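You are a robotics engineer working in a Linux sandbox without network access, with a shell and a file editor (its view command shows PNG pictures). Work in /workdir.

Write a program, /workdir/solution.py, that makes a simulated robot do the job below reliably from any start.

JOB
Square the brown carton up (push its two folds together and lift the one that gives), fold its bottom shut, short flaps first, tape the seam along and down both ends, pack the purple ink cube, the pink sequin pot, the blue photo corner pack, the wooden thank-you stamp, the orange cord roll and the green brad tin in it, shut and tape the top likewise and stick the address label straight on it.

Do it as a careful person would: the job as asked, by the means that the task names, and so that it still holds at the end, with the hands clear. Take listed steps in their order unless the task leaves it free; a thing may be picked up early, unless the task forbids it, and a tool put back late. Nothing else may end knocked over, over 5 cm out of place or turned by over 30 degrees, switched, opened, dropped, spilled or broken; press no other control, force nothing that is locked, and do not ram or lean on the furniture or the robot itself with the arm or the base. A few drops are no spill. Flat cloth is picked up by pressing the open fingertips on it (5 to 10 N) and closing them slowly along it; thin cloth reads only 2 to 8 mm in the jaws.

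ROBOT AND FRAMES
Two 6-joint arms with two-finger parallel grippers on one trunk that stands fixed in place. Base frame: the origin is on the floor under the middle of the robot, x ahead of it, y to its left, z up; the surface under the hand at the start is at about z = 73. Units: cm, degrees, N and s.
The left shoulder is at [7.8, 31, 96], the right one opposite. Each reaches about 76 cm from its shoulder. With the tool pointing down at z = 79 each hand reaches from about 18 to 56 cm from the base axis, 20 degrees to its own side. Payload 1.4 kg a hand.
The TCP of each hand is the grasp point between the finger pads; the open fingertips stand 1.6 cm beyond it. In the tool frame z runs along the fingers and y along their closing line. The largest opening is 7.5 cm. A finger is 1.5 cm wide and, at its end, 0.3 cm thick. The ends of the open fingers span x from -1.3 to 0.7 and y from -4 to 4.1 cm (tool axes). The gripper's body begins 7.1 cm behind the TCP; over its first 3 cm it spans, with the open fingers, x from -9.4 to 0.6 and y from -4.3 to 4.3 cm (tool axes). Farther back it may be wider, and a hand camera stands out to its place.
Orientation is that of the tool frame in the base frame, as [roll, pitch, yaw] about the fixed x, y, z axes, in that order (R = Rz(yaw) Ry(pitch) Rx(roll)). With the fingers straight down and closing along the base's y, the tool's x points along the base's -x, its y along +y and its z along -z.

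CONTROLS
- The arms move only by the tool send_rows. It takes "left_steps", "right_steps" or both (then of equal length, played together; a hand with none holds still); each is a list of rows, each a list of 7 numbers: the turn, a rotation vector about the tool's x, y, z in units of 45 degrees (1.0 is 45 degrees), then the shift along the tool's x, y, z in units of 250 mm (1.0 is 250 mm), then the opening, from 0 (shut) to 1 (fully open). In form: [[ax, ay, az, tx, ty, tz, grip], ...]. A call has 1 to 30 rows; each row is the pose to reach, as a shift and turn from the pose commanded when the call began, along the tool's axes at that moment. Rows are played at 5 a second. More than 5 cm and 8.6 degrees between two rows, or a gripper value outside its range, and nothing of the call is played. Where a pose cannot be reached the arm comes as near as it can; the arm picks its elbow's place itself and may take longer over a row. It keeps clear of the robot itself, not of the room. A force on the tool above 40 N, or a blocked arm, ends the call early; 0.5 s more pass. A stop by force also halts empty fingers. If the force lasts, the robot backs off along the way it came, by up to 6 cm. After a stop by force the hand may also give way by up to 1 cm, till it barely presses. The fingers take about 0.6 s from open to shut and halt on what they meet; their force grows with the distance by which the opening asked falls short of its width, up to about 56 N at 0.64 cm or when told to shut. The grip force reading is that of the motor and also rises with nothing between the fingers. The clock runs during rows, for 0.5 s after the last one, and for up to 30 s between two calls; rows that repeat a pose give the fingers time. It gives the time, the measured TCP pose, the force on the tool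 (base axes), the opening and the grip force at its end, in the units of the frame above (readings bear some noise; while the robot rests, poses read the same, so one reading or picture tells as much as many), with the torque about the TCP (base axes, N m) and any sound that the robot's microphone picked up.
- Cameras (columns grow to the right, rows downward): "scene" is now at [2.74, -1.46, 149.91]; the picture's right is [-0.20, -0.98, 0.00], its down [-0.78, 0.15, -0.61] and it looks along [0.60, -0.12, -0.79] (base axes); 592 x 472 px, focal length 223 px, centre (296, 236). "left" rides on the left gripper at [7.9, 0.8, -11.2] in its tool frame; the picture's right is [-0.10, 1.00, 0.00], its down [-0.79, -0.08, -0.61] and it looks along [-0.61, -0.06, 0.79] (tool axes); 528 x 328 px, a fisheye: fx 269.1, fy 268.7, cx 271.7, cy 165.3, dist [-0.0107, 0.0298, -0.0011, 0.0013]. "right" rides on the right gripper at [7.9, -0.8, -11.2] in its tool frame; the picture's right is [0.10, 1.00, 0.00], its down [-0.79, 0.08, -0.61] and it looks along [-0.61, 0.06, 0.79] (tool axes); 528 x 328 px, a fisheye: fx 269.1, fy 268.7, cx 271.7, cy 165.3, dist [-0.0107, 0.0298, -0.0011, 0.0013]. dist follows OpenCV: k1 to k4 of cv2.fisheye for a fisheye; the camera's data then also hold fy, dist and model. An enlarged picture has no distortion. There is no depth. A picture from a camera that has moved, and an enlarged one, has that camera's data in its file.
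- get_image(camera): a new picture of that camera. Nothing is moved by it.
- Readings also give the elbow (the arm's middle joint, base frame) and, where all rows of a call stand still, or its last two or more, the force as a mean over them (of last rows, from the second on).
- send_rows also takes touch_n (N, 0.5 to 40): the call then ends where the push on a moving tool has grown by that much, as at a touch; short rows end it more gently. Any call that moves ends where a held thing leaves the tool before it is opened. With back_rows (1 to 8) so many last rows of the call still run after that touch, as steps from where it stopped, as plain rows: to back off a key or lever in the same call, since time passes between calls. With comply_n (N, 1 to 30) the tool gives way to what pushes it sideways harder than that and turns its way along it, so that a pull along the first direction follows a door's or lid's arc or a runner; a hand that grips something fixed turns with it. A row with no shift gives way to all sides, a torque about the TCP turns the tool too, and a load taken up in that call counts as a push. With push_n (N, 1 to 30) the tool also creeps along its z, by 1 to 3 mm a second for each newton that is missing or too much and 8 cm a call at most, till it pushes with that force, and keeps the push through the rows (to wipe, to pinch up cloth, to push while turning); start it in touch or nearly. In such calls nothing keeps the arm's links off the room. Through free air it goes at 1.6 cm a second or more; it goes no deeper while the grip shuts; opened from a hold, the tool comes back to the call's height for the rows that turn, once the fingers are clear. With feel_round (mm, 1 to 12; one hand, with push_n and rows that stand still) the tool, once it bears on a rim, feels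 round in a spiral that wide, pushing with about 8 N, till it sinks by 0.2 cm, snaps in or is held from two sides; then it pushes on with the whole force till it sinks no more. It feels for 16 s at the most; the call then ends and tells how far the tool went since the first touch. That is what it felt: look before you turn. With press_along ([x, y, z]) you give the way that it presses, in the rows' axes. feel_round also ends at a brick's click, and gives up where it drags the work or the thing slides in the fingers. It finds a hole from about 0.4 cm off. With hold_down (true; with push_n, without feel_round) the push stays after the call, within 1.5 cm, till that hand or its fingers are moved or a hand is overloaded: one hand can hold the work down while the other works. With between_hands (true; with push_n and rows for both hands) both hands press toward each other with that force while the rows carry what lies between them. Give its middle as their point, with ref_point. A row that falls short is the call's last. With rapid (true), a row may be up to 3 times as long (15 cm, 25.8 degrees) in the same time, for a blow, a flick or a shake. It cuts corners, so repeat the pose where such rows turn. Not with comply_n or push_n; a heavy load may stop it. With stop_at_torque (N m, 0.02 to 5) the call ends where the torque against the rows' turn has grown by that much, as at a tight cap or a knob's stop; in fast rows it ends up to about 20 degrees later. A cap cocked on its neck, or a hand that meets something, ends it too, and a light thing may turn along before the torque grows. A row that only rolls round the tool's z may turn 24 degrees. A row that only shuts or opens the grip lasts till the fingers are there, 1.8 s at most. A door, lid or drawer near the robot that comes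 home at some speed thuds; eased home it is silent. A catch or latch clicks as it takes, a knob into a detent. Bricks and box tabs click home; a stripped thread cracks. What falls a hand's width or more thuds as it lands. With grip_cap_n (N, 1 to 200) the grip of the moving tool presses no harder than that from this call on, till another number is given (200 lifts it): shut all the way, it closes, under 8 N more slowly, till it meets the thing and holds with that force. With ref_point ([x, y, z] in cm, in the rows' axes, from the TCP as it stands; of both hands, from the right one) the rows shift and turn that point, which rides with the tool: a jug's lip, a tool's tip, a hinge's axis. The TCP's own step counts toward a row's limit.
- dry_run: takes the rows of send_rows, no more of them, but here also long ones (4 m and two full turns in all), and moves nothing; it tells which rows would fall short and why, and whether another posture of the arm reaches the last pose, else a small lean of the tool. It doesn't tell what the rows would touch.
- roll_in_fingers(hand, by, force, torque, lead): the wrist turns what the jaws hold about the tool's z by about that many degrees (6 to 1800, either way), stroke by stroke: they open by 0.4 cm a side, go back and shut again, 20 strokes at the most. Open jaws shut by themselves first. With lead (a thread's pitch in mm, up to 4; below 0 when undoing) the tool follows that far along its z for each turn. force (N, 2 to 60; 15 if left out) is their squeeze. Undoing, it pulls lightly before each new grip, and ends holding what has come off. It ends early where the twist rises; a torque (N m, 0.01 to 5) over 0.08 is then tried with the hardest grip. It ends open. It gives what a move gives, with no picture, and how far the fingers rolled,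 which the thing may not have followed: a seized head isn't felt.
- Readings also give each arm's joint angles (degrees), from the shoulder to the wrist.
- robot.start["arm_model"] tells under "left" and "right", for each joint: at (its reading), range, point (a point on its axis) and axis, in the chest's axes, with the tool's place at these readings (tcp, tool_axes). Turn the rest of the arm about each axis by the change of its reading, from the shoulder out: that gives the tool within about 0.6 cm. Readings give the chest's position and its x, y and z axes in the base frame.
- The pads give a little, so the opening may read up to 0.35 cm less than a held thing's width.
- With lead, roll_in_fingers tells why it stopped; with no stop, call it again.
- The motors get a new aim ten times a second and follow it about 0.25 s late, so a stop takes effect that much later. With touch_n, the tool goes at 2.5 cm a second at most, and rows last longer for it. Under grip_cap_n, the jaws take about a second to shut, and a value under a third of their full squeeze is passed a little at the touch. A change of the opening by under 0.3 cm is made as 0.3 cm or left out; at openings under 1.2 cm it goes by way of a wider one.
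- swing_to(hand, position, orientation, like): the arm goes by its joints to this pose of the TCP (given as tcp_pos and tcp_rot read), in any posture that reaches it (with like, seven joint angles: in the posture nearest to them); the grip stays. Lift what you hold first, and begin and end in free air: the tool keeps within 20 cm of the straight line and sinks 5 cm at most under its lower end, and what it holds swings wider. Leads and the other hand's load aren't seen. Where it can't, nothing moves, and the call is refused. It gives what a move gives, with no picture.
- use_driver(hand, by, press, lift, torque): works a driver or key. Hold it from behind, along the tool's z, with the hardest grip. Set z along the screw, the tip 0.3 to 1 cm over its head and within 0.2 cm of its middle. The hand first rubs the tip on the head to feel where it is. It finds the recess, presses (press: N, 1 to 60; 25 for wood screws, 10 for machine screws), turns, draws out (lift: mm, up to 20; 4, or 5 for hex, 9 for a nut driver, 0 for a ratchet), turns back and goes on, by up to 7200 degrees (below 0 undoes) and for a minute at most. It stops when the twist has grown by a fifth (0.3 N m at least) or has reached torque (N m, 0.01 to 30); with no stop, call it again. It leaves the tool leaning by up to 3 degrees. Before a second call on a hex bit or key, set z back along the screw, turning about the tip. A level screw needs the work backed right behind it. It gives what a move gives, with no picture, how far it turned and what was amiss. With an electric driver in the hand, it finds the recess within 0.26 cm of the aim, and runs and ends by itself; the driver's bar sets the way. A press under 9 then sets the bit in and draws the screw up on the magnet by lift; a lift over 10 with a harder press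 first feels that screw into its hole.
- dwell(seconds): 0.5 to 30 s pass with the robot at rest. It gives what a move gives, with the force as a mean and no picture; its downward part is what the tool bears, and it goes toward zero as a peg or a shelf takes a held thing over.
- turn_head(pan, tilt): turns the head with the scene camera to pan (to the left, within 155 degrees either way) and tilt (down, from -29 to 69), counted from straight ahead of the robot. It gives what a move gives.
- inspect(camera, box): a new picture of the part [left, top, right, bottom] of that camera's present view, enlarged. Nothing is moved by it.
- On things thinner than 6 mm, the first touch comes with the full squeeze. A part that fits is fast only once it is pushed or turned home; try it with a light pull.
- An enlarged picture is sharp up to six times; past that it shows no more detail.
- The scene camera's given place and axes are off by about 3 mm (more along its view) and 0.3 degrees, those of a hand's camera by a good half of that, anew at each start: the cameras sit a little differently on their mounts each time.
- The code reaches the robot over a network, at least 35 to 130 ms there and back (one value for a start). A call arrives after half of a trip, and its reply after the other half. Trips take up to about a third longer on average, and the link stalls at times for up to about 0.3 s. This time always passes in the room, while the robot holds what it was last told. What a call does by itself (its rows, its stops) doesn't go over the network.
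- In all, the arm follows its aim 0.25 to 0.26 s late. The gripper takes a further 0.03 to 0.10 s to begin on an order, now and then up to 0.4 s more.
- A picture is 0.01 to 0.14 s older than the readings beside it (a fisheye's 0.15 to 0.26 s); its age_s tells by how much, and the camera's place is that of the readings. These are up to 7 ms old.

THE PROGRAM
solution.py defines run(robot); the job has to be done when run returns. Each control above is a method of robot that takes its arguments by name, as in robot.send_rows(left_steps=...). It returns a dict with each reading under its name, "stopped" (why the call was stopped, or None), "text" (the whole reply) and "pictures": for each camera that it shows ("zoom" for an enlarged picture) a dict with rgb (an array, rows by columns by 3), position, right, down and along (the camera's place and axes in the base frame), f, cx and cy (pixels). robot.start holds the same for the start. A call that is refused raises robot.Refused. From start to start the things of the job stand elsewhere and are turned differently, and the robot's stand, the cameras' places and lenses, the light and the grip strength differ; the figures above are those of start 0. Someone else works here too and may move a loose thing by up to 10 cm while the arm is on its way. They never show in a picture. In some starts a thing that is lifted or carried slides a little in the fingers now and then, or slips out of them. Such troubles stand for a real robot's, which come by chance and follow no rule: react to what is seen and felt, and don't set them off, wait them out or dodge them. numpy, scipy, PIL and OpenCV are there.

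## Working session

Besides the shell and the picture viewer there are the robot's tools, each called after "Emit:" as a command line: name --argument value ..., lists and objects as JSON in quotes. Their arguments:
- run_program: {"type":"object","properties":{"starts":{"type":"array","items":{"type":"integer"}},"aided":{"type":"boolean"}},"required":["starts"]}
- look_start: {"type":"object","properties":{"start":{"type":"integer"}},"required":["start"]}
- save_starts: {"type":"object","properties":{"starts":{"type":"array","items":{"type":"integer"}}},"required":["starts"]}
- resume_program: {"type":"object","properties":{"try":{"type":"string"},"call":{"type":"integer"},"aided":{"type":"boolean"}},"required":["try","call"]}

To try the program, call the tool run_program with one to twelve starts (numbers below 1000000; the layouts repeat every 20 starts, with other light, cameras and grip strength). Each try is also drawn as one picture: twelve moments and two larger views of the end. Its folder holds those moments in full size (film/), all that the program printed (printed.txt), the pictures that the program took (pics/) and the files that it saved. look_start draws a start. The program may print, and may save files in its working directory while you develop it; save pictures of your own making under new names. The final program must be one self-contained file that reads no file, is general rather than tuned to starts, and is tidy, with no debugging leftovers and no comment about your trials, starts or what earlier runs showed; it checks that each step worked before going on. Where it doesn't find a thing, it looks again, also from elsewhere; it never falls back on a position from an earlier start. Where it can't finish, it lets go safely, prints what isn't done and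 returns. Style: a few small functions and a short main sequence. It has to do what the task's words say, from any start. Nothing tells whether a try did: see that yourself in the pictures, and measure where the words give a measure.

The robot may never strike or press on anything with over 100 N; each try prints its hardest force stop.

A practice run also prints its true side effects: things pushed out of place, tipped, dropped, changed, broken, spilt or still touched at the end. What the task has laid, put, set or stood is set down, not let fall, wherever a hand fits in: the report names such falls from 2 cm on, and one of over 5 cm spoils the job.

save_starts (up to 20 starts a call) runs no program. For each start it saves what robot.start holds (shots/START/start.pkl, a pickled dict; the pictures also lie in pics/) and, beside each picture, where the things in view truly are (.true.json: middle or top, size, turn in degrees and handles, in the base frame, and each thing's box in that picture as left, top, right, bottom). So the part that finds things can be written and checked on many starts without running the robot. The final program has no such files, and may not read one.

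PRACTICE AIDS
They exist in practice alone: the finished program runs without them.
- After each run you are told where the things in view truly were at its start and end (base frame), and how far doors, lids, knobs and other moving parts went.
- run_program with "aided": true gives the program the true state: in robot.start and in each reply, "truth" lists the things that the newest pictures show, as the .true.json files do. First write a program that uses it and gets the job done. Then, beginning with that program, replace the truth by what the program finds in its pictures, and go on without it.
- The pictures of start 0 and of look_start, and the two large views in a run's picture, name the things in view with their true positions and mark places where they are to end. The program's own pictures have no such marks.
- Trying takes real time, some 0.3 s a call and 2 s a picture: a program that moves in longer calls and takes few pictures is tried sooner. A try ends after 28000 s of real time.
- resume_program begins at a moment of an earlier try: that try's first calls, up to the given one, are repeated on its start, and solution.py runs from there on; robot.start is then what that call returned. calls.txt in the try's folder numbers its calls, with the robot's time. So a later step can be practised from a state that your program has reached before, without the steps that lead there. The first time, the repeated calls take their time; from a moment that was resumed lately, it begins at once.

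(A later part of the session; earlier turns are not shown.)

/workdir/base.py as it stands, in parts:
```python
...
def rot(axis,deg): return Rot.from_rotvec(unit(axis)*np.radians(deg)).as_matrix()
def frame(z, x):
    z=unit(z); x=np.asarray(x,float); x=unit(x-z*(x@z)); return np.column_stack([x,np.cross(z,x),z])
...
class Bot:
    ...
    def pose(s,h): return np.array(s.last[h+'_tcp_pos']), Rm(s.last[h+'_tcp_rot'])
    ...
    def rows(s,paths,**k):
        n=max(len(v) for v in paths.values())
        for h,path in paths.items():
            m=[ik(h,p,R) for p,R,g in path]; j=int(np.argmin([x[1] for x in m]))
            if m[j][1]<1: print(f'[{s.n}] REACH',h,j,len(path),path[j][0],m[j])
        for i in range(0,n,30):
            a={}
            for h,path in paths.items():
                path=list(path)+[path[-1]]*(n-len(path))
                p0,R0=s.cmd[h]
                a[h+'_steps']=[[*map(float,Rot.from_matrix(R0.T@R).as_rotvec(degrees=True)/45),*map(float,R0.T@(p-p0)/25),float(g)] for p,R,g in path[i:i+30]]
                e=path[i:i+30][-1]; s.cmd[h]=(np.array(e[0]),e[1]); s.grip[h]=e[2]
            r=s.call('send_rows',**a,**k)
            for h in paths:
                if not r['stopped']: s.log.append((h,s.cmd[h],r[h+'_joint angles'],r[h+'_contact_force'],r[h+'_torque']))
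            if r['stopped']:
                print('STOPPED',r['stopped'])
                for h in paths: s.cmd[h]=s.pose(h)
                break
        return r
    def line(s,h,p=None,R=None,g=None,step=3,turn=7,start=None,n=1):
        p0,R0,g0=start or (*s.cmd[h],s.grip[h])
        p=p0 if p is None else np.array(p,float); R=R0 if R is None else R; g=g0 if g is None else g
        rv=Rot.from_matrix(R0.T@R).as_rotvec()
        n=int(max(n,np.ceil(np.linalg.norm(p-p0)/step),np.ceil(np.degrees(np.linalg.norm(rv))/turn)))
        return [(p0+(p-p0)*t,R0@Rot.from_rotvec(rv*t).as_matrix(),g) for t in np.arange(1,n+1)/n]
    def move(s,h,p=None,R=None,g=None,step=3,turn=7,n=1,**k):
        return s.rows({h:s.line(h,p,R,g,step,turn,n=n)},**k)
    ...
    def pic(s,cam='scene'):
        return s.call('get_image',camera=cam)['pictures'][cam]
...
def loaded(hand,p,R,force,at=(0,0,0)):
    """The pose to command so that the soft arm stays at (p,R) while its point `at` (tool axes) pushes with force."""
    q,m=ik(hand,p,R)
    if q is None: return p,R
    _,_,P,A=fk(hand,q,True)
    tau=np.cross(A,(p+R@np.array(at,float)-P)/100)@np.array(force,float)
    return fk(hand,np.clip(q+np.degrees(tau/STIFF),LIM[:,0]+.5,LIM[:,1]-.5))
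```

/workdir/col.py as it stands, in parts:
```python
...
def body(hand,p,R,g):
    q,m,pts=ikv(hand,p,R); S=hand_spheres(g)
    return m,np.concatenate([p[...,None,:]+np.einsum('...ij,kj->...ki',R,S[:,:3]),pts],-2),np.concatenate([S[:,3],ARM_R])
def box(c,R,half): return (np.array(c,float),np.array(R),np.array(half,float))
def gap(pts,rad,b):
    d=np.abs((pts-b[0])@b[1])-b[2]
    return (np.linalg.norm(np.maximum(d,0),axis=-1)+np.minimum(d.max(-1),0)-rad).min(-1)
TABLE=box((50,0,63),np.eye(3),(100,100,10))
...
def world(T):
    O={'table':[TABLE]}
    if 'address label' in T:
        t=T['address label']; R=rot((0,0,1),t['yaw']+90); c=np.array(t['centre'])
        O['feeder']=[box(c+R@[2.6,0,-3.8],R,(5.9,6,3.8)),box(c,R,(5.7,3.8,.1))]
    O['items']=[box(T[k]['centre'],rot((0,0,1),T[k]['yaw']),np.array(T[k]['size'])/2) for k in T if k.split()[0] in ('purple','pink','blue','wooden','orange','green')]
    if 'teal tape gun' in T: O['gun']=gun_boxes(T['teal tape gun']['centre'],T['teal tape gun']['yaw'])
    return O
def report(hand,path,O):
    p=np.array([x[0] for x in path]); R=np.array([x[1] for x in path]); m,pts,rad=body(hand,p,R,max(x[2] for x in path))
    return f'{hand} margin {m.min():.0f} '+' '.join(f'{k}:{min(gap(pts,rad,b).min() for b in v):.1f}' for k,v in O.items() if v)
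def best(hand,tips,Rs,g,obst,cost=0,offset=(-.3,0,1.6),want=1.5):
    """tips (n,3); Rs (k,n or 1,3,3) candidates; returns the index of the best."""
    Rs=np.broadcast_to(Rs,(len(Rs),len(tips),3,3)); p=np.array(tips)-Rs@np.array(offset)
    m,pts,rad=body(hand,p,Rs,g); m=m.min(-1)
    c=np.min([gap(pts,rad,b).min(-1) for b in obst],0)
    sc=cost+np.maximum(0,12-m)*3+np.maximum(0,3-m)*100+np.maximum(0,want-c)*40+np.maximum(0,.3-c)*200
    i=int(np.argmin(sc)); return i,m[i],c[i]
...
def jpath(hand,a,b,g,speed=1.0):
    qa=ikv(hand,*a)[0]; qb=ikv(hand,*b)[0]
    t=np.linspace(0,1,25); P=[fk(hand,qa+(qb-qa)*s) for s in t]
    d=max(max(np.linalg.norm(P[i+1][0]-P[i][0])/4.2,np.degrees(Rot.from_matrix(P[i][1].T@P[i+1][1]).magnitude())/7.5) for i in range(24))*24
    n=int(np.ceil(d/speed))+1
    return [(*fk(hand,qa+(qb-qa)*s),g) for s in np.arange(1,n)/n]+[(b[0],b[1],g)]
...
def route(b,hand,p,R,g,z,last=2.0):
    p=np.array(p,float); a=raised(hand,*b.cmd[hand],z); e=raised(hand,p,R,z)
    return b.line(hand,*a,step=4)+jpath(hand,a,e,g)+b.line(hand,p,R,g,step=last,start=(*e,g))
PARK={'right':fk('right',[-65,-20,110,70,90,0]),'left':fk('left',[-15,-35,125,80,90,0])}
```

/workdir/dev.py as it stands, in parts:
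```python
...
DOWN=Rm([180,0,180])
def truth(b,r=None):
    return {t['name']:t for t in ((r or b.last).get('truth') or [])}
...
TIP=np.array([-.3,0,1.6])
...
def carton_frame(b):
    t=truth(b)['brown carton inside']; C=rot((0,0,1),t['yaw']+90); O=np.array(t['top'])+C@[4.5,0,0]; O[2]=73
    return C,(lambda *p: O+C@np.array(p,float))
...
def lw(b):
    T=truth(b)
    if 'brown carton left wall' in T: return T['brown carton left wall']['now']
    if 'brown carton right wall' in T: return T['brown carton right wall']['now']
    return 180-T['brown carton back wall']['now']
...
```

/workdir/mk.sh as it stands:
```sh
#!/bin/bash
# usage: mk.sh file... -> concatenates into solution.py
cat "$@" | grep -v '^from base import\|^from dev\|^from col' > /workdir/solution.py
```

View /workdir/pics/m.png

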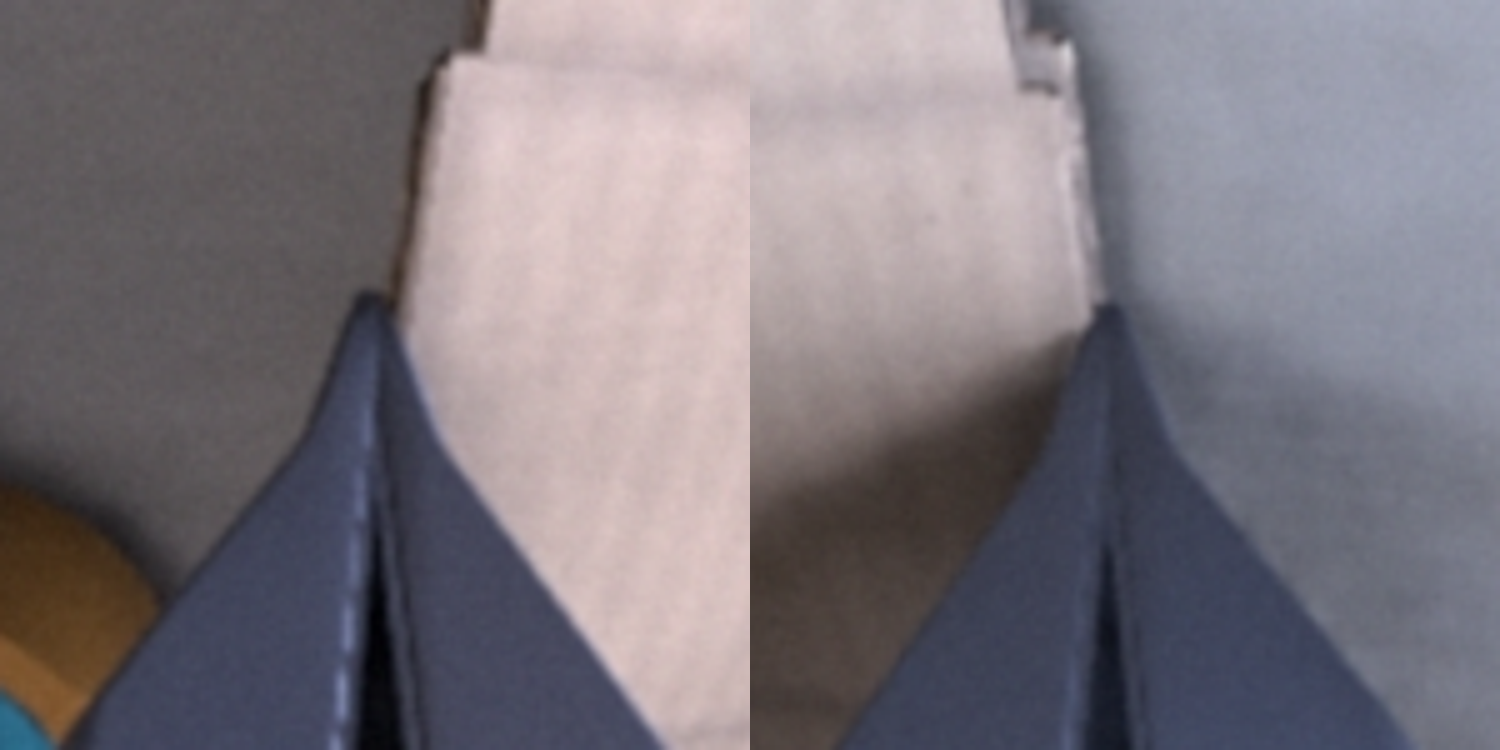

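```bash
cd /workdir
cat > e13.py <<'E'
from dev import *
from col import *
def run(robot):
    b=Bot(robot)
    b.rows({h:jpath(h,b.cmd[h],PARK[h],1) for h in PARK})
    b.pic(); T=truth(b); T.update(truth(b,robot.start)); O=world(T)
    C,W=carton_frame(b)
    RL=C@rot((1,0,0),-35)@DOWN@rot((0,0,1),0); RR=C@DOWN
    def left(w,F,dz=0):
        p=W(-1,12.2,dz)-RL@(TIP+[0,w/2,0]); return (*loaded('left',p,RL,C@[0,-F*.6,0],TIP),w/7.5)
    print(report('left',[left(.5,0)],O))
    def at(t,F,d=37.2,drop=1):
        u=np.array([0,-np.cos(np.radians(t)),np.sin(np.radians(t))]); R=C@rot((1,0,0),-F*.3)@DOWN
        return (*loaded('right',W(*(np.array([-1,11.5,1.2])+d*u))-R@(TIP-[0,0,drop]),R,-C@u*F,TIP),0)
    b.rows({'left':route(b,'left',*left(0,0,1),90),'right':route(b,'right',*at(2,0,39.5),85)})
    for w in (0,1.1,.8,.55,.3):
        b.move('left',*left(w,0,1),n=4)
        b.rows({'left':b.line('left',*left(w,0,-.25),step=.5),'right':b.line('right',*at(0,0,39.5))})
        b.move('right',*at(0,0),step=.7)
        b.rows({'right':[at(0,F) for F in (3,6)]+[at(t,7) for t in (1,2,3,4,5)]})
        out=f'w {w} o {b.last["left_opening"]} Fl {b.last["left_contact_force"]}:'
        for F in range(10,26,3):
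            b.rows({'right':[at(5,F)],'left':[left(w,F-6,-.25)]}); out+=f' {np.linalg.norm(b.last["right_contact_force"]):.0f}N/{lw(b)}'
            if lw(b)>5: break
        p,R=b.pose('left'); out+=f' ltip {C.T@(p+R@TIP-W(0,0,0))}'
        if lw(b)>5: b.pic('left'); b.pic()
        b.rows({'right':[at(4,4),at(3,0),at(2,0,39),at(1,0,39.5)],'left':[left(w,0,-.25),left(w,0,.3)]})
        print(out,'rest',lw(b))
E
./mk.sh base.py dev.py col.py e13.py
```

```text
(no output)
```

Emit:
run_program --starts '[1]' --aided true

```text
start 1: the program crashed; ended at 20 s after 14 calls; force stops 0; side effects: swap label feed is still touched; picture: runs/022_start1/film.png
truly, at the start (base frame, cm): brown carton middle [41.7, -12.7, 73.2], turned -106.0 degrees; purple ink cube middle [35.2, 30.9, 74.6], turned -102.0 degrees; brown carton inside top [37.4, -11.5, 80.8], turned -106.0 degrees; pink sequin pot middle [34.1, 23.4, 74.8], turned -97.0 degrees; blue photo corner pack middle [33.0, 15.9, 74.7], turned -101.0 degrees; wooden thank-you stamp middle [42.7, 29.8, 74.7], turned -96.0 degrees; orange cord roll middle [41.6, 22.3, 74.9], turned -100.0 degrees; green brad tin middle [40.5, 14.8, 74.5], turned -95.0 degrees; address label middle [55.6, 11.2, 80.5], turned -80.0 degrees; brown carton left bottom flap middle [34.5, -7.0, 73.8], turned to 0.0 degrees (shut 90.0, open 0.0); brown carton front bottom flap middle [33.2, -10.2, 73.2], turned to 0.0 degrees (shut 90.0, open 0.0); brown carton left wall middle [42.7, -9.3, 73.8], turned to 2.0 degrees (shut 90.0, open 0.0); brown carton back bottom flap middle [29.0, -24.6, 74.1], turned to 0.0 degrees (shut 90.0, open 0.0); supplies tray middle [37.9, 22.8, 73.5], turned -98.0 degrees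; brown carton back wall middle [37.5, -27.1, 74.1], turned to 178.0 degrees (shut 90.0, open 0.0); brown carton left top flap middle [50.8, -11.7, 73.8], turned to 0.0 degrees (shut 90.0, open 0.0)
truly, at the end (base frame, cm): brown carton middle [42.4, -10.7, 73.2], turned -106.0 degrees; purple ink cube middle [35.2, 30.9, 74.6], turned -102.0 degrees; brown carton inside top [38.1, -9.4, 80.8], turned -106.0 degrees; pink sequin pot middle [34.1, 23.4, 74.8], turned -97.0 degrees; blue photo corner pack middle [33.0, 15.9, 74.7], turned -101.0 degrees; wooden thank-you stamp middle [42.7, 29.8, 74.7], turned -96.0 degrees; orange cord roll middle [41.6, 22.3, 74.9], turned -100.0 degrees; green brad tin middle [40.5, 14.8, 74.5], turned -95.0 degrees; address label middle [55.7, 10.8, 80.8], turned -80.0 degrees; brown carton back wall middle [38.2, -25.1, 74.1], turned to 178.0 degrees (shut 90.0, open 0.0); brown carton left wall middle [43.4, -7.3, 73.8], turned to 2.0 degrees (shut 90.0, open 0.0); brown carton left bottom flap middle [35.3, -4.9, 73.8], turned to 0.0 degrees (shut 90.0, open 0.0); brown carton back bottom flap middle [29.6, -22.6, 74.1], turned to 0.0 degrees (shut 90.0, open 0.0); brown carton back top flap middle [46.7, -27.6, 74.1], turned to 0.0 degrees (shut 90.0, open 0.0); brown carton left top flap middle [51.5, -9.7, 73.8], turned to 0.0 degrees (shut 90.0, open 0.0); brown carton front bottom flap middle [33.9, -8.2, 73.2], turned to 0.0 degrees (shut 90.0, open 0.0)
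truly, parts that move: brown carton left bottom flap turns from 90 (shut) to 0 (open) degrees: 0 at the start, 0 to 0 on the way, 0 at the end; brown carton front bottom flap turns from 90 (shut) to 0 (open) degrees: 0 at the start, 0 to 0 on the way, 0 at the end; brown carton left wall turns from 90 (shut) to 0 (open) degrees: 2 at the start, 2 to 2 on the way, 2 at the end; brown carton back bottom flap turns from 90 (shut) to 0 (open) degrees: 0 at the start, 0 to 0 on the way, 0 at the end; brown carton back wall turns from 90 (shut) to 0 (open) degrees: 178 at the start, 178 to 178 on the way, 178 at the end; brown carton left top flap turns from 90 (shut) to 0 (open) degrees: 0 at the start, 0 to 0 on the way, 0 at the end; window handle turns from 0 (shut) to 90 (open) degrees: 0 at the start, 0 to 0 on the way, 0 at the end; brown carton back top flap turns from 90 (shut) to 0 (open) degrees: 0 at the start, 0 to 0 on the way, 0 at the end
left margin 41 table:1.7 feeder:-0.5 items:6.7 gun:42.0
Traceback (most recent call last):
  File "solution.py", line 286, in run
    b.rows({'right':[at(4,4),at(3,0),at(2,0,39),at(1,0,39.5)],'left':[left(w,0,-.25),left(w,0,.3)]})
    ~~~~~~^^^^^^^^^^^^^^^^^^^^^^^^^^^^^^^^^^^^^^^^^^^^^^^^^^^^^^^^^^^^^^^^^^^^^^^^^^^^^^^^^^^^^^^^^^
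  File "solution.py", line 74, in rows
    r=s.call('send_rows',**a,**k)
  File "solution.py", line 54, in call
    r=getattr(s.r,name)(**k); s.n+=1
Refused: row 1 steps farther than a row can; nothing moved
```

```bash
cd /workdir; python - <<'E'
s=open('base.py').read()
s=s.replace("""        n=max(len(v) for v in paths.values())
        for h,path in paths.items():
            m=""","""        n=max(len(v) for v in paths.values())
        full={h:[(*s.cmd[h],s.grip[h])]+list(v)+[v[-1]]*(n-len(v)) for h,v in paths.items()}
        paths={h:[] for h in full}
        for i in range(n):
            cut=max(len(s.line(h,*v[i+1],step=4.8,turn=8.4,start=v[i])) for h,v in full.items())
            for h,v in full.items(): paths[h]+=s.line(h,*v[i+1],step=4.8,turn=8.4,start=v[i],n=cut)
        n=max(len(v) for v in paths.values())
        for h,path in paths.items():
            m=""")
open('base.py','w').write(s)
E
sed -i 's/W(-1,12.2,dz)/W(-3.5,12.2,dz)/; s/np.array(\[-1,11.5,1.2\])/np.array([-3.5,11.5,1.2])/' e13.py; ./mk.sh base.py dev.py col.py e13.py
```

```text
(no output)
```

Emit:
run_program --starts '[1]' --aided true

```text
start 1: the program ran to its end; ended at 69 s after 58 calls; force stops 0; side effects: swap carton left is still touched; picture: runs/023_start1/film.png
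truly, at the start (base frame, cm): brown carton middle [41.7, -12.7, 73.2], turned -106.0 degrees; purple ink cube middle [35.2, 30.9, 74.6], turned -102.0 degrees; brown carton inside top [37.4, -11.5, 80.8], turned -106.0 degrees; pink sequin pot middle [34.1, 23.4, 74.8], turned -97.0 degrees; blue photo corner pack middle [33.0, 15.9, 74.7], turned -101.0 degrees; wooden thank-you stamp middle [42.7, 29.8, 74.7], turned -96.0 degrees; orange cord roll middle [41.6, 22.3, 74.9], turned -100.0 degrees; green brad tin middle [40.5, 14.8, 74.5], turned -95.0 degrees; address label middle [55.6, 11.2, 80.5], turned -80.0 degrees; brown carton left bottom flap middle [34.5, -7.0, 73.8], turned to 0.0 degrees (shut 90.0, open 0.0); brown carton front bottom flap middle [33.2, -10.2, 73.2], turned to 0.0 degrees (shut 90.0, open 0.0); brown carton left wall middle [42.7, -9.3, 73.8], turned to 2.0 degrees (shut 90.0, open 0.0); brown carton back bottom flap middle [29.0, -24.6, 74.1], turned to 0.0 degrees (shut 90.0, open 0.0); supplies tray middle [37.9, 22.8, 73.5], turned -98.0 degrees; brown carton back wall middle [37.5, -27.1, 74.1], turned to 178.0 degrees (shut 90.0, open 0.0); brown carton left top flap middle [50.8, -11.7, 73.8], turned to 0.0 degrees (shut 90.0, open 0.0)
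truly, at the end (base frame, cm): brown carton middle [43.8, -6.9, 73.2], turned -107.0 degrees; purple ink cube middle [35.2, 30.9, 74.6], turned -102.0 degrees; brown carton inside top [39.5, -5.6, 80.8], turned -107.0 degrees; pink sequin pot middle [34.1, 23.4, 74.8], turned -97.0 degrees; blue photo corner pack middle [33.0, 15.9, 74.7], turned -101.0 degrees; wooden thank-you stamp middle [42.7, 29.8, 74.7], turned -96.0 degrees; orange cord roll middle [41.6, 22.3, 74.9], turned -100.0 degrees; green brad tin middle [40.5, 14.8, 74.5], turned -95.0 degrees; address label middle [55.6, 11.1, 80.5], turned -80.0 degrees; brown carton left bottom flap middle [36.7, -1.0, 73.8], turned to 0.0 degrees (shut 90.0, open 0.0); brown carton left wall middle [44.8, -3.5, 73.8], turned to 2.0 degrees (shut 90.0, open 0.0); brown carton front bottom flap middle [35.3, -4.3, 73.2], turned to 0.1 degrees (shut 90.0, open 0.0); brown carton left top flap middle [52.9, -6.0, 73.8], turned to 0.0 degrees (shut 90.0, open 0.0); brown carton front top flap middle [52.3, -9.5, 73.2], turned to 0.0 degrees (shut 90.0, open 0.0); brown carton right wall middle [38.3, -24.6, 73.4], turned to 2.0 degrees (shut 90.0, open 0.0); brown carton right bottom flap middle [30.2, -22.0, 73.4], turned to -0.0 degrees (shut 90.0, open 0.0)
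truly, parts that move: brown carton left bottom flap turns from 90 (shut) to 0 (open) degrees: 0 at the start, 0 to 0 on the way, 0 at the end; brown carton front bottom flap turns from 90 (shut) to 0 (open) degrees: 0 at the start, 0 to 0.1 on the way, 0.1 at the end; brown carton left wall turns from 90 (shut) to 0 (open) degrees: 2 at the start, 2 to 2 on the way, 2 at the end; brown carton back bottom flap turns from 90 (shut) to 0 (open) degrees: 0 at the start, 0 to 0.1 on the way, 0.1 at the end; brown carton back wall turns from 90 (shut) to 0 (open) degrees: 178 at the start, 178 to 178 on the way, 178 at the end; brown carton left top flap turns from 90 (shut) to 0 (open) degrees: 0 at the start, 0 to 0 on the way, 0 at the end; window handle turns from 0 (shut) to 90 (open) degrees: 0 at the start, 0 to 0 on the way, 0 at the end; brown carton front top flap turns from 90 (shut) to 0 (open) degrees: 0 at the start, 0 to 0 on the way, 0 at the end
left margin 51 table:1.7 feeder:0.6 items:5.2 gun:42.7
w 0 o 0.0 Fl [-8.3, 2.8, 21.2]: 0N/2.0 1N/2.0 1N/2.0 1N/2.0 2N/2.0 1N/2.0 ltip [-3.45  9.56  1.56] rest 2.0
w 1.1 o 1.06 Fl [0.4, 2.5, 10.5]: 1N/2.0 1N/2.0 1N/2.0 1N/2.0 2N/2.0 1N/2.0 ltip [-3.58  9.11  1.71] rest 2.0
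w 0.8 o 0.84 Fl [-1.4, 2.7, 9.6]: 1N/2.0 1N/2.0 2N/2.0 1N/2.0 1N/2.0 1N/2.0 ltip [-3.54  9.25  1.71] rest 2.0
w 0.55 o 0.6 Fl [-1.3, 1.8, 8.1]: 2N/2.0 2N/2.0 1N/2.0 2N/2.0 1N/2.0 1N/2.0 ltip [-3.65  9.36  1.61] rest 2.0
w 0.3 o 0.23 Fl [1.5, 2.6, 10.8]: 6N/2.0 9N/2.0 9N/2.0 7N/2.0 7N/2.0 6N/2.0 ltip [-3.64  9.67  1.98] rest 2.0
```

```bash
cd /workdir; cat > e13.py <<'E'
from dev import *
from col import *
def settle(b,h,press=.15):
    for i in range(8):
        p=b.cmd[h][0]; b.move(h,p-[0,0,.4])
        if b.last[h+'_contact_force'][2]>3.5 and b.pose(h)[0][2]>p[2]-.2: break
    p=b.cmd[h][0].copy(); p[2]=b.pose(h)[0][2]-press; b.move(h,p); return p
def run(robot):
    b=Bot(robot)
    b.rows({h:jpath(h,b.cmd[h],PARK[h],1) for h in PARK})
    b.pic(); T=truth(b); T.update(truth(b,robot.start)); O=world(T)
    RLs=None
    for k,w in enumerate((1.1,.8,.55,.3,0)):
        C,W=carton_frame(b)
        RL=C@rot((1,0,0),-35)@DOWN; RR=C@rot((1,0,0),6)@DOWN
        pl=W(-3,11.7,1)-RL@(TIP+[0,-w/2,0]); pr=W(-3,-27.3,1)-RR@TIP
        if k==0: b.rows({'left':route(b,'left',pl,RL,w/7.5,90),'right':route(b,'right',pr,RR,0,85)})
        else: b.rows({'left':b.line('left',pl,RL,w/7.5,n=4),'right':b.line('right',pr,RR)})
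        pl=settle(b,'left',.25); pr=settle(b,'right',-.1)
        def at(t,push): 
            return (pr+C@[0,38.5-(38.5-push)*np.cos(np.radians(t)),(38.5-push)*np.sin(np.radians(t))+.012*max(0,push-2)**2],RR,0)
        out=f'w {w} o {b.last["left_opening"]} zl {(pl+RL@(TIP+[0,w/2,0]))[2]:.2f} zr {(pr+RR@TIP)[2]:.2f}'
        b.rows({'right':[at(0,x) for x in (1,2,3,4)]+[at(t,4) for t in (1,2,3,4,5,6)]})
        for x in (5,6,7,8,9):
            b.rows({'right':[at(6,x)]}); out+=f' {np.linalg.norm(b.last["right_contact_force"]):.0f}N/{lw(b)}/{truth(b)["brown carton inside"]["top"][2]}'
            if lw(b)>5: break
        p,R=b.pose('left'); out+=f' ltip {C.T@(p+R@TIP-W(0,0,0))} {b.last["left_contact_force"]}'
        b.pic('left'); b.pic()
        b.rows({'right':[at(5,5),at(4,3),at(3,2),at(2,1),at(1,-1)]})
        b.rows({'left':b.line('left',pl+[0,0,1])})
        print(out,'rest',lw(b))
E
./mk.sh base.py dev.py col.py e13.py
```

```text
(no output)
```

Emit:
run_program --starts '[1]' --aided true

```text
start 1: the program ran to its end; ended at 90 s after 98 calls; force stops 0; side effects: swap carton is still touched; swap label feed is still touched; picture: runs/024_start1/film.png
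truly, at the start (base frame, cm): brown carton middle [41.7, -12.7, 73.2], turned -106.0 degrees; purple ink cube middle [35.2, 30.9, 74.6], turned -102.0 degrees; brown carton inside top [37.4, -11.5, 80.8], turned -106.0 degrees; pink sequin pot middle [34.1, 23.4, 74.8], turned -97.0 degrees; blue photo corner pack middle [33.0, 15.9, 74.7], turned -101.0 degrees; wooden thank-you stamp middle [42.7, 29.8, 74.7], turned -96.0 degrees; orange cord roll middle [41.6, 22.3, 74.9], turned -100.0 degrees; green brad tin middle [40.5, 14.8, 74.5], turned -95.0 degrees; address label middle [55.6, 11.2, 80.5], turned -80.0 degrees; brown carton left bottom flap middle [34.5, -7.0, 73.8], turned to 0.0 degrees (shut 90.0, open 0.0); brown carton front bottom flap middle [33.2, -10.2, 73.2], turned to 0.0 degrees (shut 90.0, open 0.0); brown carton left wall middle [42.7, -9.3, 73.8], turned to 2.0 degrees (shut 90.0, open 0.0); brown carton back bottom flap middle [29.0, -24.6, 74.1], turned to 0.0 degrees (shut 90.0, open 0.0); supplies tray middle [37.9, 22.8, 73.5], turned -98.0 degrees; brown carton back wall middle [37.5, -27.1, 74.1], turned to 178.0 degrees (shut 90.0, open 0.0); brown carton left top flap middle [50.8, -11.7, 73.8], turned to 0.0 degrees (shut 90.0, open 0.0)
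truly, at the end (base frame, cm): brown carton middle [42.1, -4.7, 73.2], turned -101.0 degrees; purple ink cube middle [35.2, 30.9, 74.6], turned -102.0 degrees; brown carton inside top [37.8, -3.8, 80.8], turned -101.0 degrees; pink sequin pot middle [34.1, 23.4, 74.8], turned -97.0 degrees; blue photo corner pack middle [33.0, 15.9, 74.7], turned -101.0 degrees; wooden thank-you stamp middle [42.7, 29.8, 74.7], turned -96.0 degrees; orange cord roll middle [41.6, 22.3, 74.9], turned -100.0 degrees; green brad tin middle [40.5, 14.8, 74.5], turned -95.0 degrees; address label middle [56.9, 11.0, 80.6], turned -159.0 degrees; brown carton left wall middle [42.8, -1.2, 73.8], turned to 2.0 degrees (shut 90.0, open 0.0); brown carton left bottom flap middle [34.5, 0.5, 73.8], turned to 0.0 degrees (shut 90.0, open 0.0); brown carton right wall middle [38.5, -22.8, 73.4], turned to 2.0 degrees (shut 90.0, open 0.0); brown carton right bottom flap middle [30.2, -21.1, 73.4], turned to 0.0 degrees (shut 90.0, open 0.0); brown carton front bottom flap middle [33.4, -2.9, 73.2], turned to 0.1 degrees (shut 90.0, open 0.0); brown carton left top flap middle [51.2, -2.9, 73.8], turned to 0.0 degrees (shut 90.0, open 0.0); brown carton back wall middle [39.2, -19.4, 74.1], turned to 178.0 degrees (shut 90.0, open 0.0)
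truly, parts that move: brown carton left bottom flap turns from 90 (shut) to 0 (open) degrees: 0 at the start, 0 to 0 on the way, 0 at the end; brown carton front bottom flap turns from 90 (shut) to 0 (open) degrees: 0 at the start, 0 to 0.1 on the way, 0.1 at the end; brown carton left wall turns from 90 (shut) to 0 (open) degrees: 2 at the start, 2 to 17.3 on the way, 2 at the end; brown carton back bottom flap turns from 90 (shut) to 0 (open) degrees: 0 at the start, 0 to 0.4 on the way, 0.4 at the end; brown carton back wall turns from 90 (shut) to 0 (open) degrees: 178 at the start, 162.7 to 178 on the way, 178 at the end; brown carton left top flap turns from 90 (shut) to 0 (open) degrees: 0 at the start, 0 to 0 on the way, 0 at the end; window handle turns from 0 (shut) to 90 (open) degrees: 0 at the start, 0 to 0 on the way, 0 at the end; brown carton front top flap turns from 90 (shut) to 0 (open) degrees: 0 at the start, 0 to 0.1 on the way, 0.1 at the end
w 1.1 o 1.16 zl 73.60 zr 72.94 7N/2.0/81.8 10N/2.0/81.8 9N/2.0/81.9 14N/2.0/81.8 16N/2.0/81.9 ltip [-3.15 12.77  1.29] [1.4, 7.7, 11.9] rest 2.0
w 0.8 o 0.88 zl 73.03 zr 72.92 11N/2.0/81.9 14N/2.0/81.9 16N/2.0/81.9 20N/2.0/81.9 21N/2.0/81.9 ltip [-4.38 12.54  0.55] [-0.5, 3.1, 11.4] rest 2.0
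w 0.55 o 0.58 zl 73.39 zr 72.97 10N/2.0/81.8 12N/2.0/81.8 15N/2.0/81.9 16N/2.0/81.9 20N/2.0/81.9 ltip [-4.56 12.22  0.74] [-0.2, 4.3, 6.9] rest 2.0
w 0.3 o 0.3 zl 73.02 zr 72.94 13N/2.0/81.9 16N/2.0/81.9 17N/2.0/81.9 20N/2.1/81.9 21N/2.1/82.0 ltip [-3.94 12.14  0.3 ] [-0.3, 3.9, 6.9] rest 2.0
w 0 o 0.0 zl 72.89 zr 72.97 13N/2.0/81.9 14N/2.0/81.9 16N/2.0/81.9 19N/2.3/81.9 18N/17.3/80.8 ltip [-3.72 12.3   0.14] [-0.1, 8.8, 11.8] rest 2.0
```

```bash
cd /workdir; cat top.py | head -40; python - <<'E'
import json,glob,pickle
for s in range(20):
    names={}
    for f in glob.glob(f'shots/{s}/pics/*.true.json'):
        d=json.load(open(f))
        for t in d: names[t['name']]=t
    g=names.get('teal tape gun'); c=names.get('brown carton inside'); l=names.get('address label'); tr=names.get('supplies tray')
    print(s,'gun',g and (g['centre'][:2],g['yaw']),'in',c and (c['top'][:2],c['yaw']),'label',l and (l['centre'][:2],l['yaw']),'tray',tr and (tr['centre'][:2],tr['yaw']))
E
```

```text
from base import *
import pickle,glob,sys
def topview(c,x0,x1,y0,y1,z,res):
    X,Y=np.meshgrid(np.arange(x1,x0,-1/res),np.arange(y1,y0,-1/res),indexing='ij')
    uv=project(c,np.stack([X,Y,np.full_like(X,z)],-1)).astype(np.float32)
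    return cv2.remap(c['rgb'],uv[...,0],uv[...,1],cv2.INTER_LINEAR)
if __name__=='__main__':
  ims=[]
  for f in sys.argv[1:]:
    d=pickle.load(open(f+'/survey.pkl','rb'))
    im=topview(d['pics'][0],5,90,-80,55,73,4.3)
    for x in range(10,90,10): cv2.line(im,(0,int((90-x)*4.3)),(12,int((90-x)*4.3)),(0,255,0)); cv2.putText(im,str(x),(12,int((90-x)*4.3)+4),0,.35,(0,255,0))
    for y in range(-70,60,10): cv2.line(im,(int((55-y)*4.3),0),(int((55-y)*4.3),8),(0,255,0)); cv2.putText(im,str(y),(int((55-y)*4.3)-8,20),0,.35,(0,255,0))
    cv2.putText(im,f.split('_')[-1],(300,350),0,.6,(255,255,0))
    ims.append(im)
  while len(ims)%3: ims.append(ims[0]*0)
  cv2.imwrite('pics/m.png',np.vstack([np.hstack(ims[i:i+3]) for i in range(0,len(ims),3)])[...,::-1])Traceback (most recent call last):
  File "<stdin>", line 6, in <module>
TypeError: string indices must be integers, not 'str'
```

```bash
cd /workdir; python - <<'E'
import json,glob,pickle
for s in range(20):
    names={}
    for f in glob.glob(f'shots/{s}/pics/*.true.json'):
        d=json.load(open(f))
        for t in d['things']: names[t['name']]=t
    g=names.get('teal tape gun'); c=names.get('brown carton inside'); l=names.get('address label'); tr=names.get('supplies tray')
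    print(s,'gun',g and (g['centre'][:2],g['yaw']),'in',c and (c['top'][:2],c['yaw']),'label',l and (l['centre'][:2],l['yaw']),'tray',tr and (tr['centre'][:2],tr['yaw']))
E
python top.py runs/006_start{0..8}
```

```text
0 gun None in ([51.3, -20.8], -85.0) label ([68.8, 4.6], -105.0) tray None
1 gun None in ([37.4, -11.5], -106.0) label ([55.6, 11.2], -80.0) tray ([37.9, 22.8], -98.0)
2 gun None in ([49.8, -14.4], -98.0) label ([69.0, 6.4], -96.0) tray ([49.3, 15.6], 72.0)
3 gun None in ([36.1, -27.6], -75.0) label ([56.6, 9.0], -103.0) tray ([39.7, 8.7], 93.0)
4 gun None in ([44.4, -13.0], -90.0) label ([61.4, 14.3], -110.0) tray ([42.3, 13.5], -93.0)
5 gun None in ([46.2, -16.8], -88.0) label ([55.5, 11.8], -79.0) tray None
6 gun None in ([31.0, -15.4], -78.0) label ([49.2, 12.6], -90.0) tray ([32.9, 16.7], -90.0)
7 gun None in ([45.1, -17.3], -110.0) label ([57.9, 13.2], -80.0) tray ([38.0, 16.6], 91.0)
8 gun None in ([46.0, -11.5], -90.0) label ([61.4, 14.0], -90.0) tray ([44.0, 16.5], -90.0)
9 gun None in ([51.0, -12.4], -112.0) label ([59.2, 7.5], -95.0) tray ([42.2, 13.4], -105.0)
10 gun None in ([46.0, -16.5], -90.0) label ([61.4, 9.0], -90.0) tray ([44.0, 11.5], -90.0)
11 gun None in ([34.2, -24.5], -88.0) label ([54.5, 6.6], -91.0) tray ([35.0, 15.8], -85.0)
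12 gun None in ([41.8, -15.8], -95.0) label ([54.1, 12.8], -93.0) tray ([39.8, 27.8], 94.0)
13 gun None in ([46.0, -11.5], -90.0) label ([61.4, 14.0], -90.0) tray None
14 gun None in ([35.3, -20.8], -81.0) label ([53.7, 5.9], -84.0) tray ([35.9, 10.3], -105.0)
15 gun None in ([41.4, -18.0], -60.0) label ([64.4, 13.7], -96.0) tray ([45.7, 21.3], 94.0)
16 gun None in ([28.4, -10.2], -84.0) label ([49.1, 19.0], -85.0) tray ([26.2, 18.8], 89.0)
17 gun None in ([30.8, -23.6], -107.0) label ([46.5, 9.2], -98.0) tray ([28.9, 10.4], 68.0)
18 gun None in ([31.0, -11.5], -90.0) label ([46.4, 14.0], -90.0) tray ([26.9, 23.8], 87.0)
19 gun None in ([49.5, -12.6], -104.0) label ([69.3, 8.6], -103.0) tray None
```

View /workdir/pics/m.png

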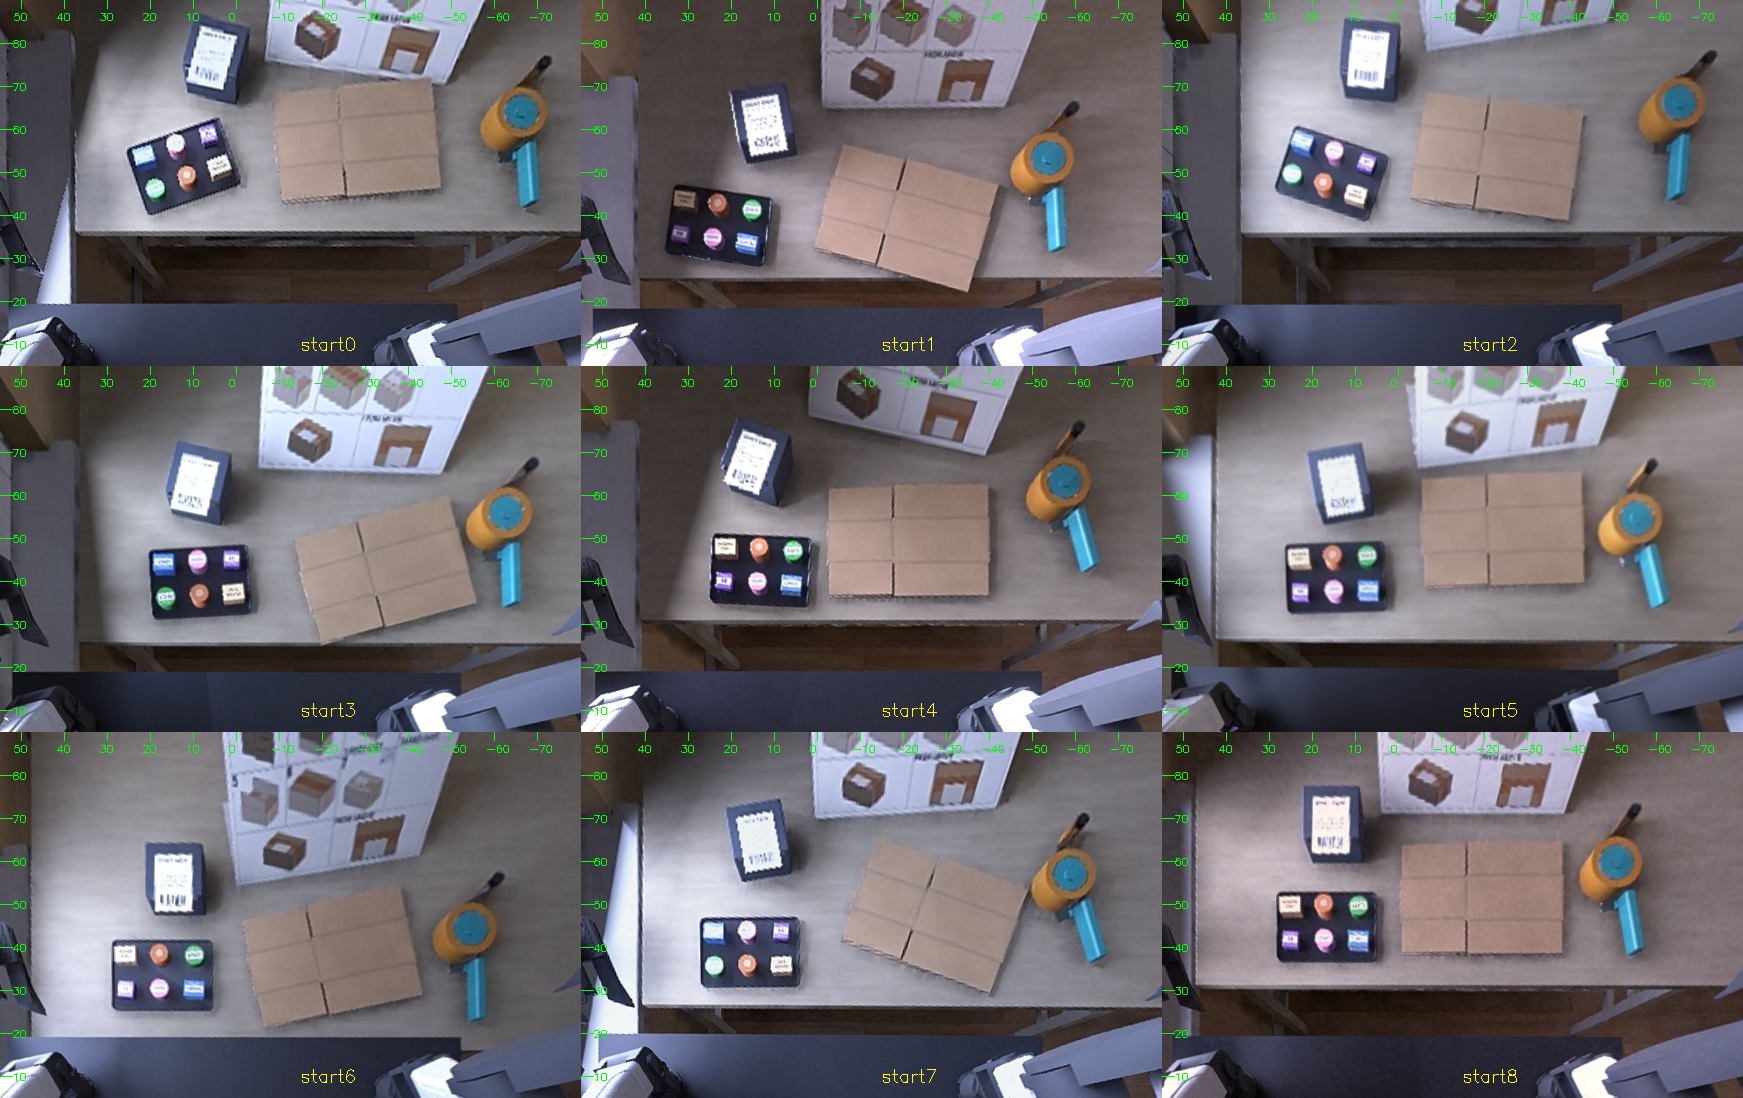

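```bash
cd /workdir
cat > g5.py <<'E'
from col import *
import itertools
def cone(hand,c,beta,cam):
    s=1 if hand=='right' else -1; c,beta=np.radians([c,beta])
    d=np.array([np.cos(beta),0,-np.sin(beta)]); z=s*np.cos(c)*np.array([0,1,0])+np.sin(c)*d
    return frame(z,cam*np.array([0,s,0]))
for xw,yw in itertools.product((36,45),(-21,-16)):
  for hand in ('right','left'):
    s=1 if hand=='right' else -1; res=[]
    for c,b0,cam,yaw in itertools.product((25,30,35,40,45,50),range(-10,51,10),(1,-1),(0,)):
        m=99;cl=99
        for h0,h1 in ((9,12.5),(12.5,7.9),(9,6.5)):
            t=np.linspace(0,1,7); z=73+h0+(h1-h0)*t+5*np.sin(np.pi*t)
            R=np.array([cone(hand,c,b0+90*x,cam) for x in t]); p=np.stack([xw+0*z,yw-s*11.4+0*z,z],-1)-R@[-.3,0,1.6]
            mm,pts,rad=body(hand,p,R,.75); m=min(m,mm.min())
            obs=[TABLE,box((xw,yw,90),np.eye(3),(13,10.4,20)),box((xw+5,20,73),np.eye(3),(16,20,3.6)),box((xw+17,12,73),np.eye(3),(10,9,8))]
            cl=min(cl,*[gap(pts,rad,o).min() for o in obs])
        res.append((min(m,20)+10*min(cl,1.2),c,b0,cam,round(m),round(cl,1)))
    print(xw,yw,hand,[x[1:] for x in sorted(res,reverse=True)[:4]])
E
python g5.py
```

```text
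36 -21 right [(50, 10, 1, 8, np.float64(1.2)), (35, 10, 1, 6, np.float64(2.1)), (50, 20, 1, 6, np.float64(1.2)), (45, 10, 1, 5, np.float64(2.5))]
36 -21 left [(35, 50, -1, 20, np.float64(1.2)), (35, 40, -1, 26, np.float64(1.2)), (35, 30, -1, 14, np.float64(1.2)), (30, 40, -1, 21, np.float64(0.5))]
36 -16 right [(50, 20, 1, 12, np.float64(1.2)), (45, 20, 1, 11, np.float64(2.5)), (40, 20, 1, 10, np.float64(2.5)), (35, 20, 1, 8, np.float64(1.6))]
36 -16 left [(35, 40, -1, 20, np.float64(0.3)), (40, 40, -1, 26, np.float64(0.2)), (40, 50, -1, 22, np.float64(0.0)), (30, 50, -1, 17, np.float64(0.2))]
45 -21 right [(50, 10, 1, 3, np.float64(1.2)), (45, 10, 1, 1, np.float64(2.5)), (40, 10, 1, -2, np.float64(2.6)), (35, 10, 1, -6, np.float64(2.2))]
45 -21 left [(35, 30, -1, 16, np.float64(1.2)), (35, 20, -1, 13, np.float64(1.2)), (30, 30, -1, 22, np.float64(0.4)), (30, 40, -1, 15, np.float64(0.5))]
45 -16 right [(40, 10, 1, 8, np.float64(2.6)), (45, 10, 1, 8, np.float64(2.5)), (35, 10, 1, 5, np.float64(2.2)), (30, 10, 1, 2, np.float64(1.3))]
45 -16 left [(35, 30, -1, 20, np.float64(0.8)), (30, 40, -1, 21, np.float64(0.4)), (30, 30, -1, 17, np.float64(0.4)), (35, 20, -1, 7, np.float64(1.2))]
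```

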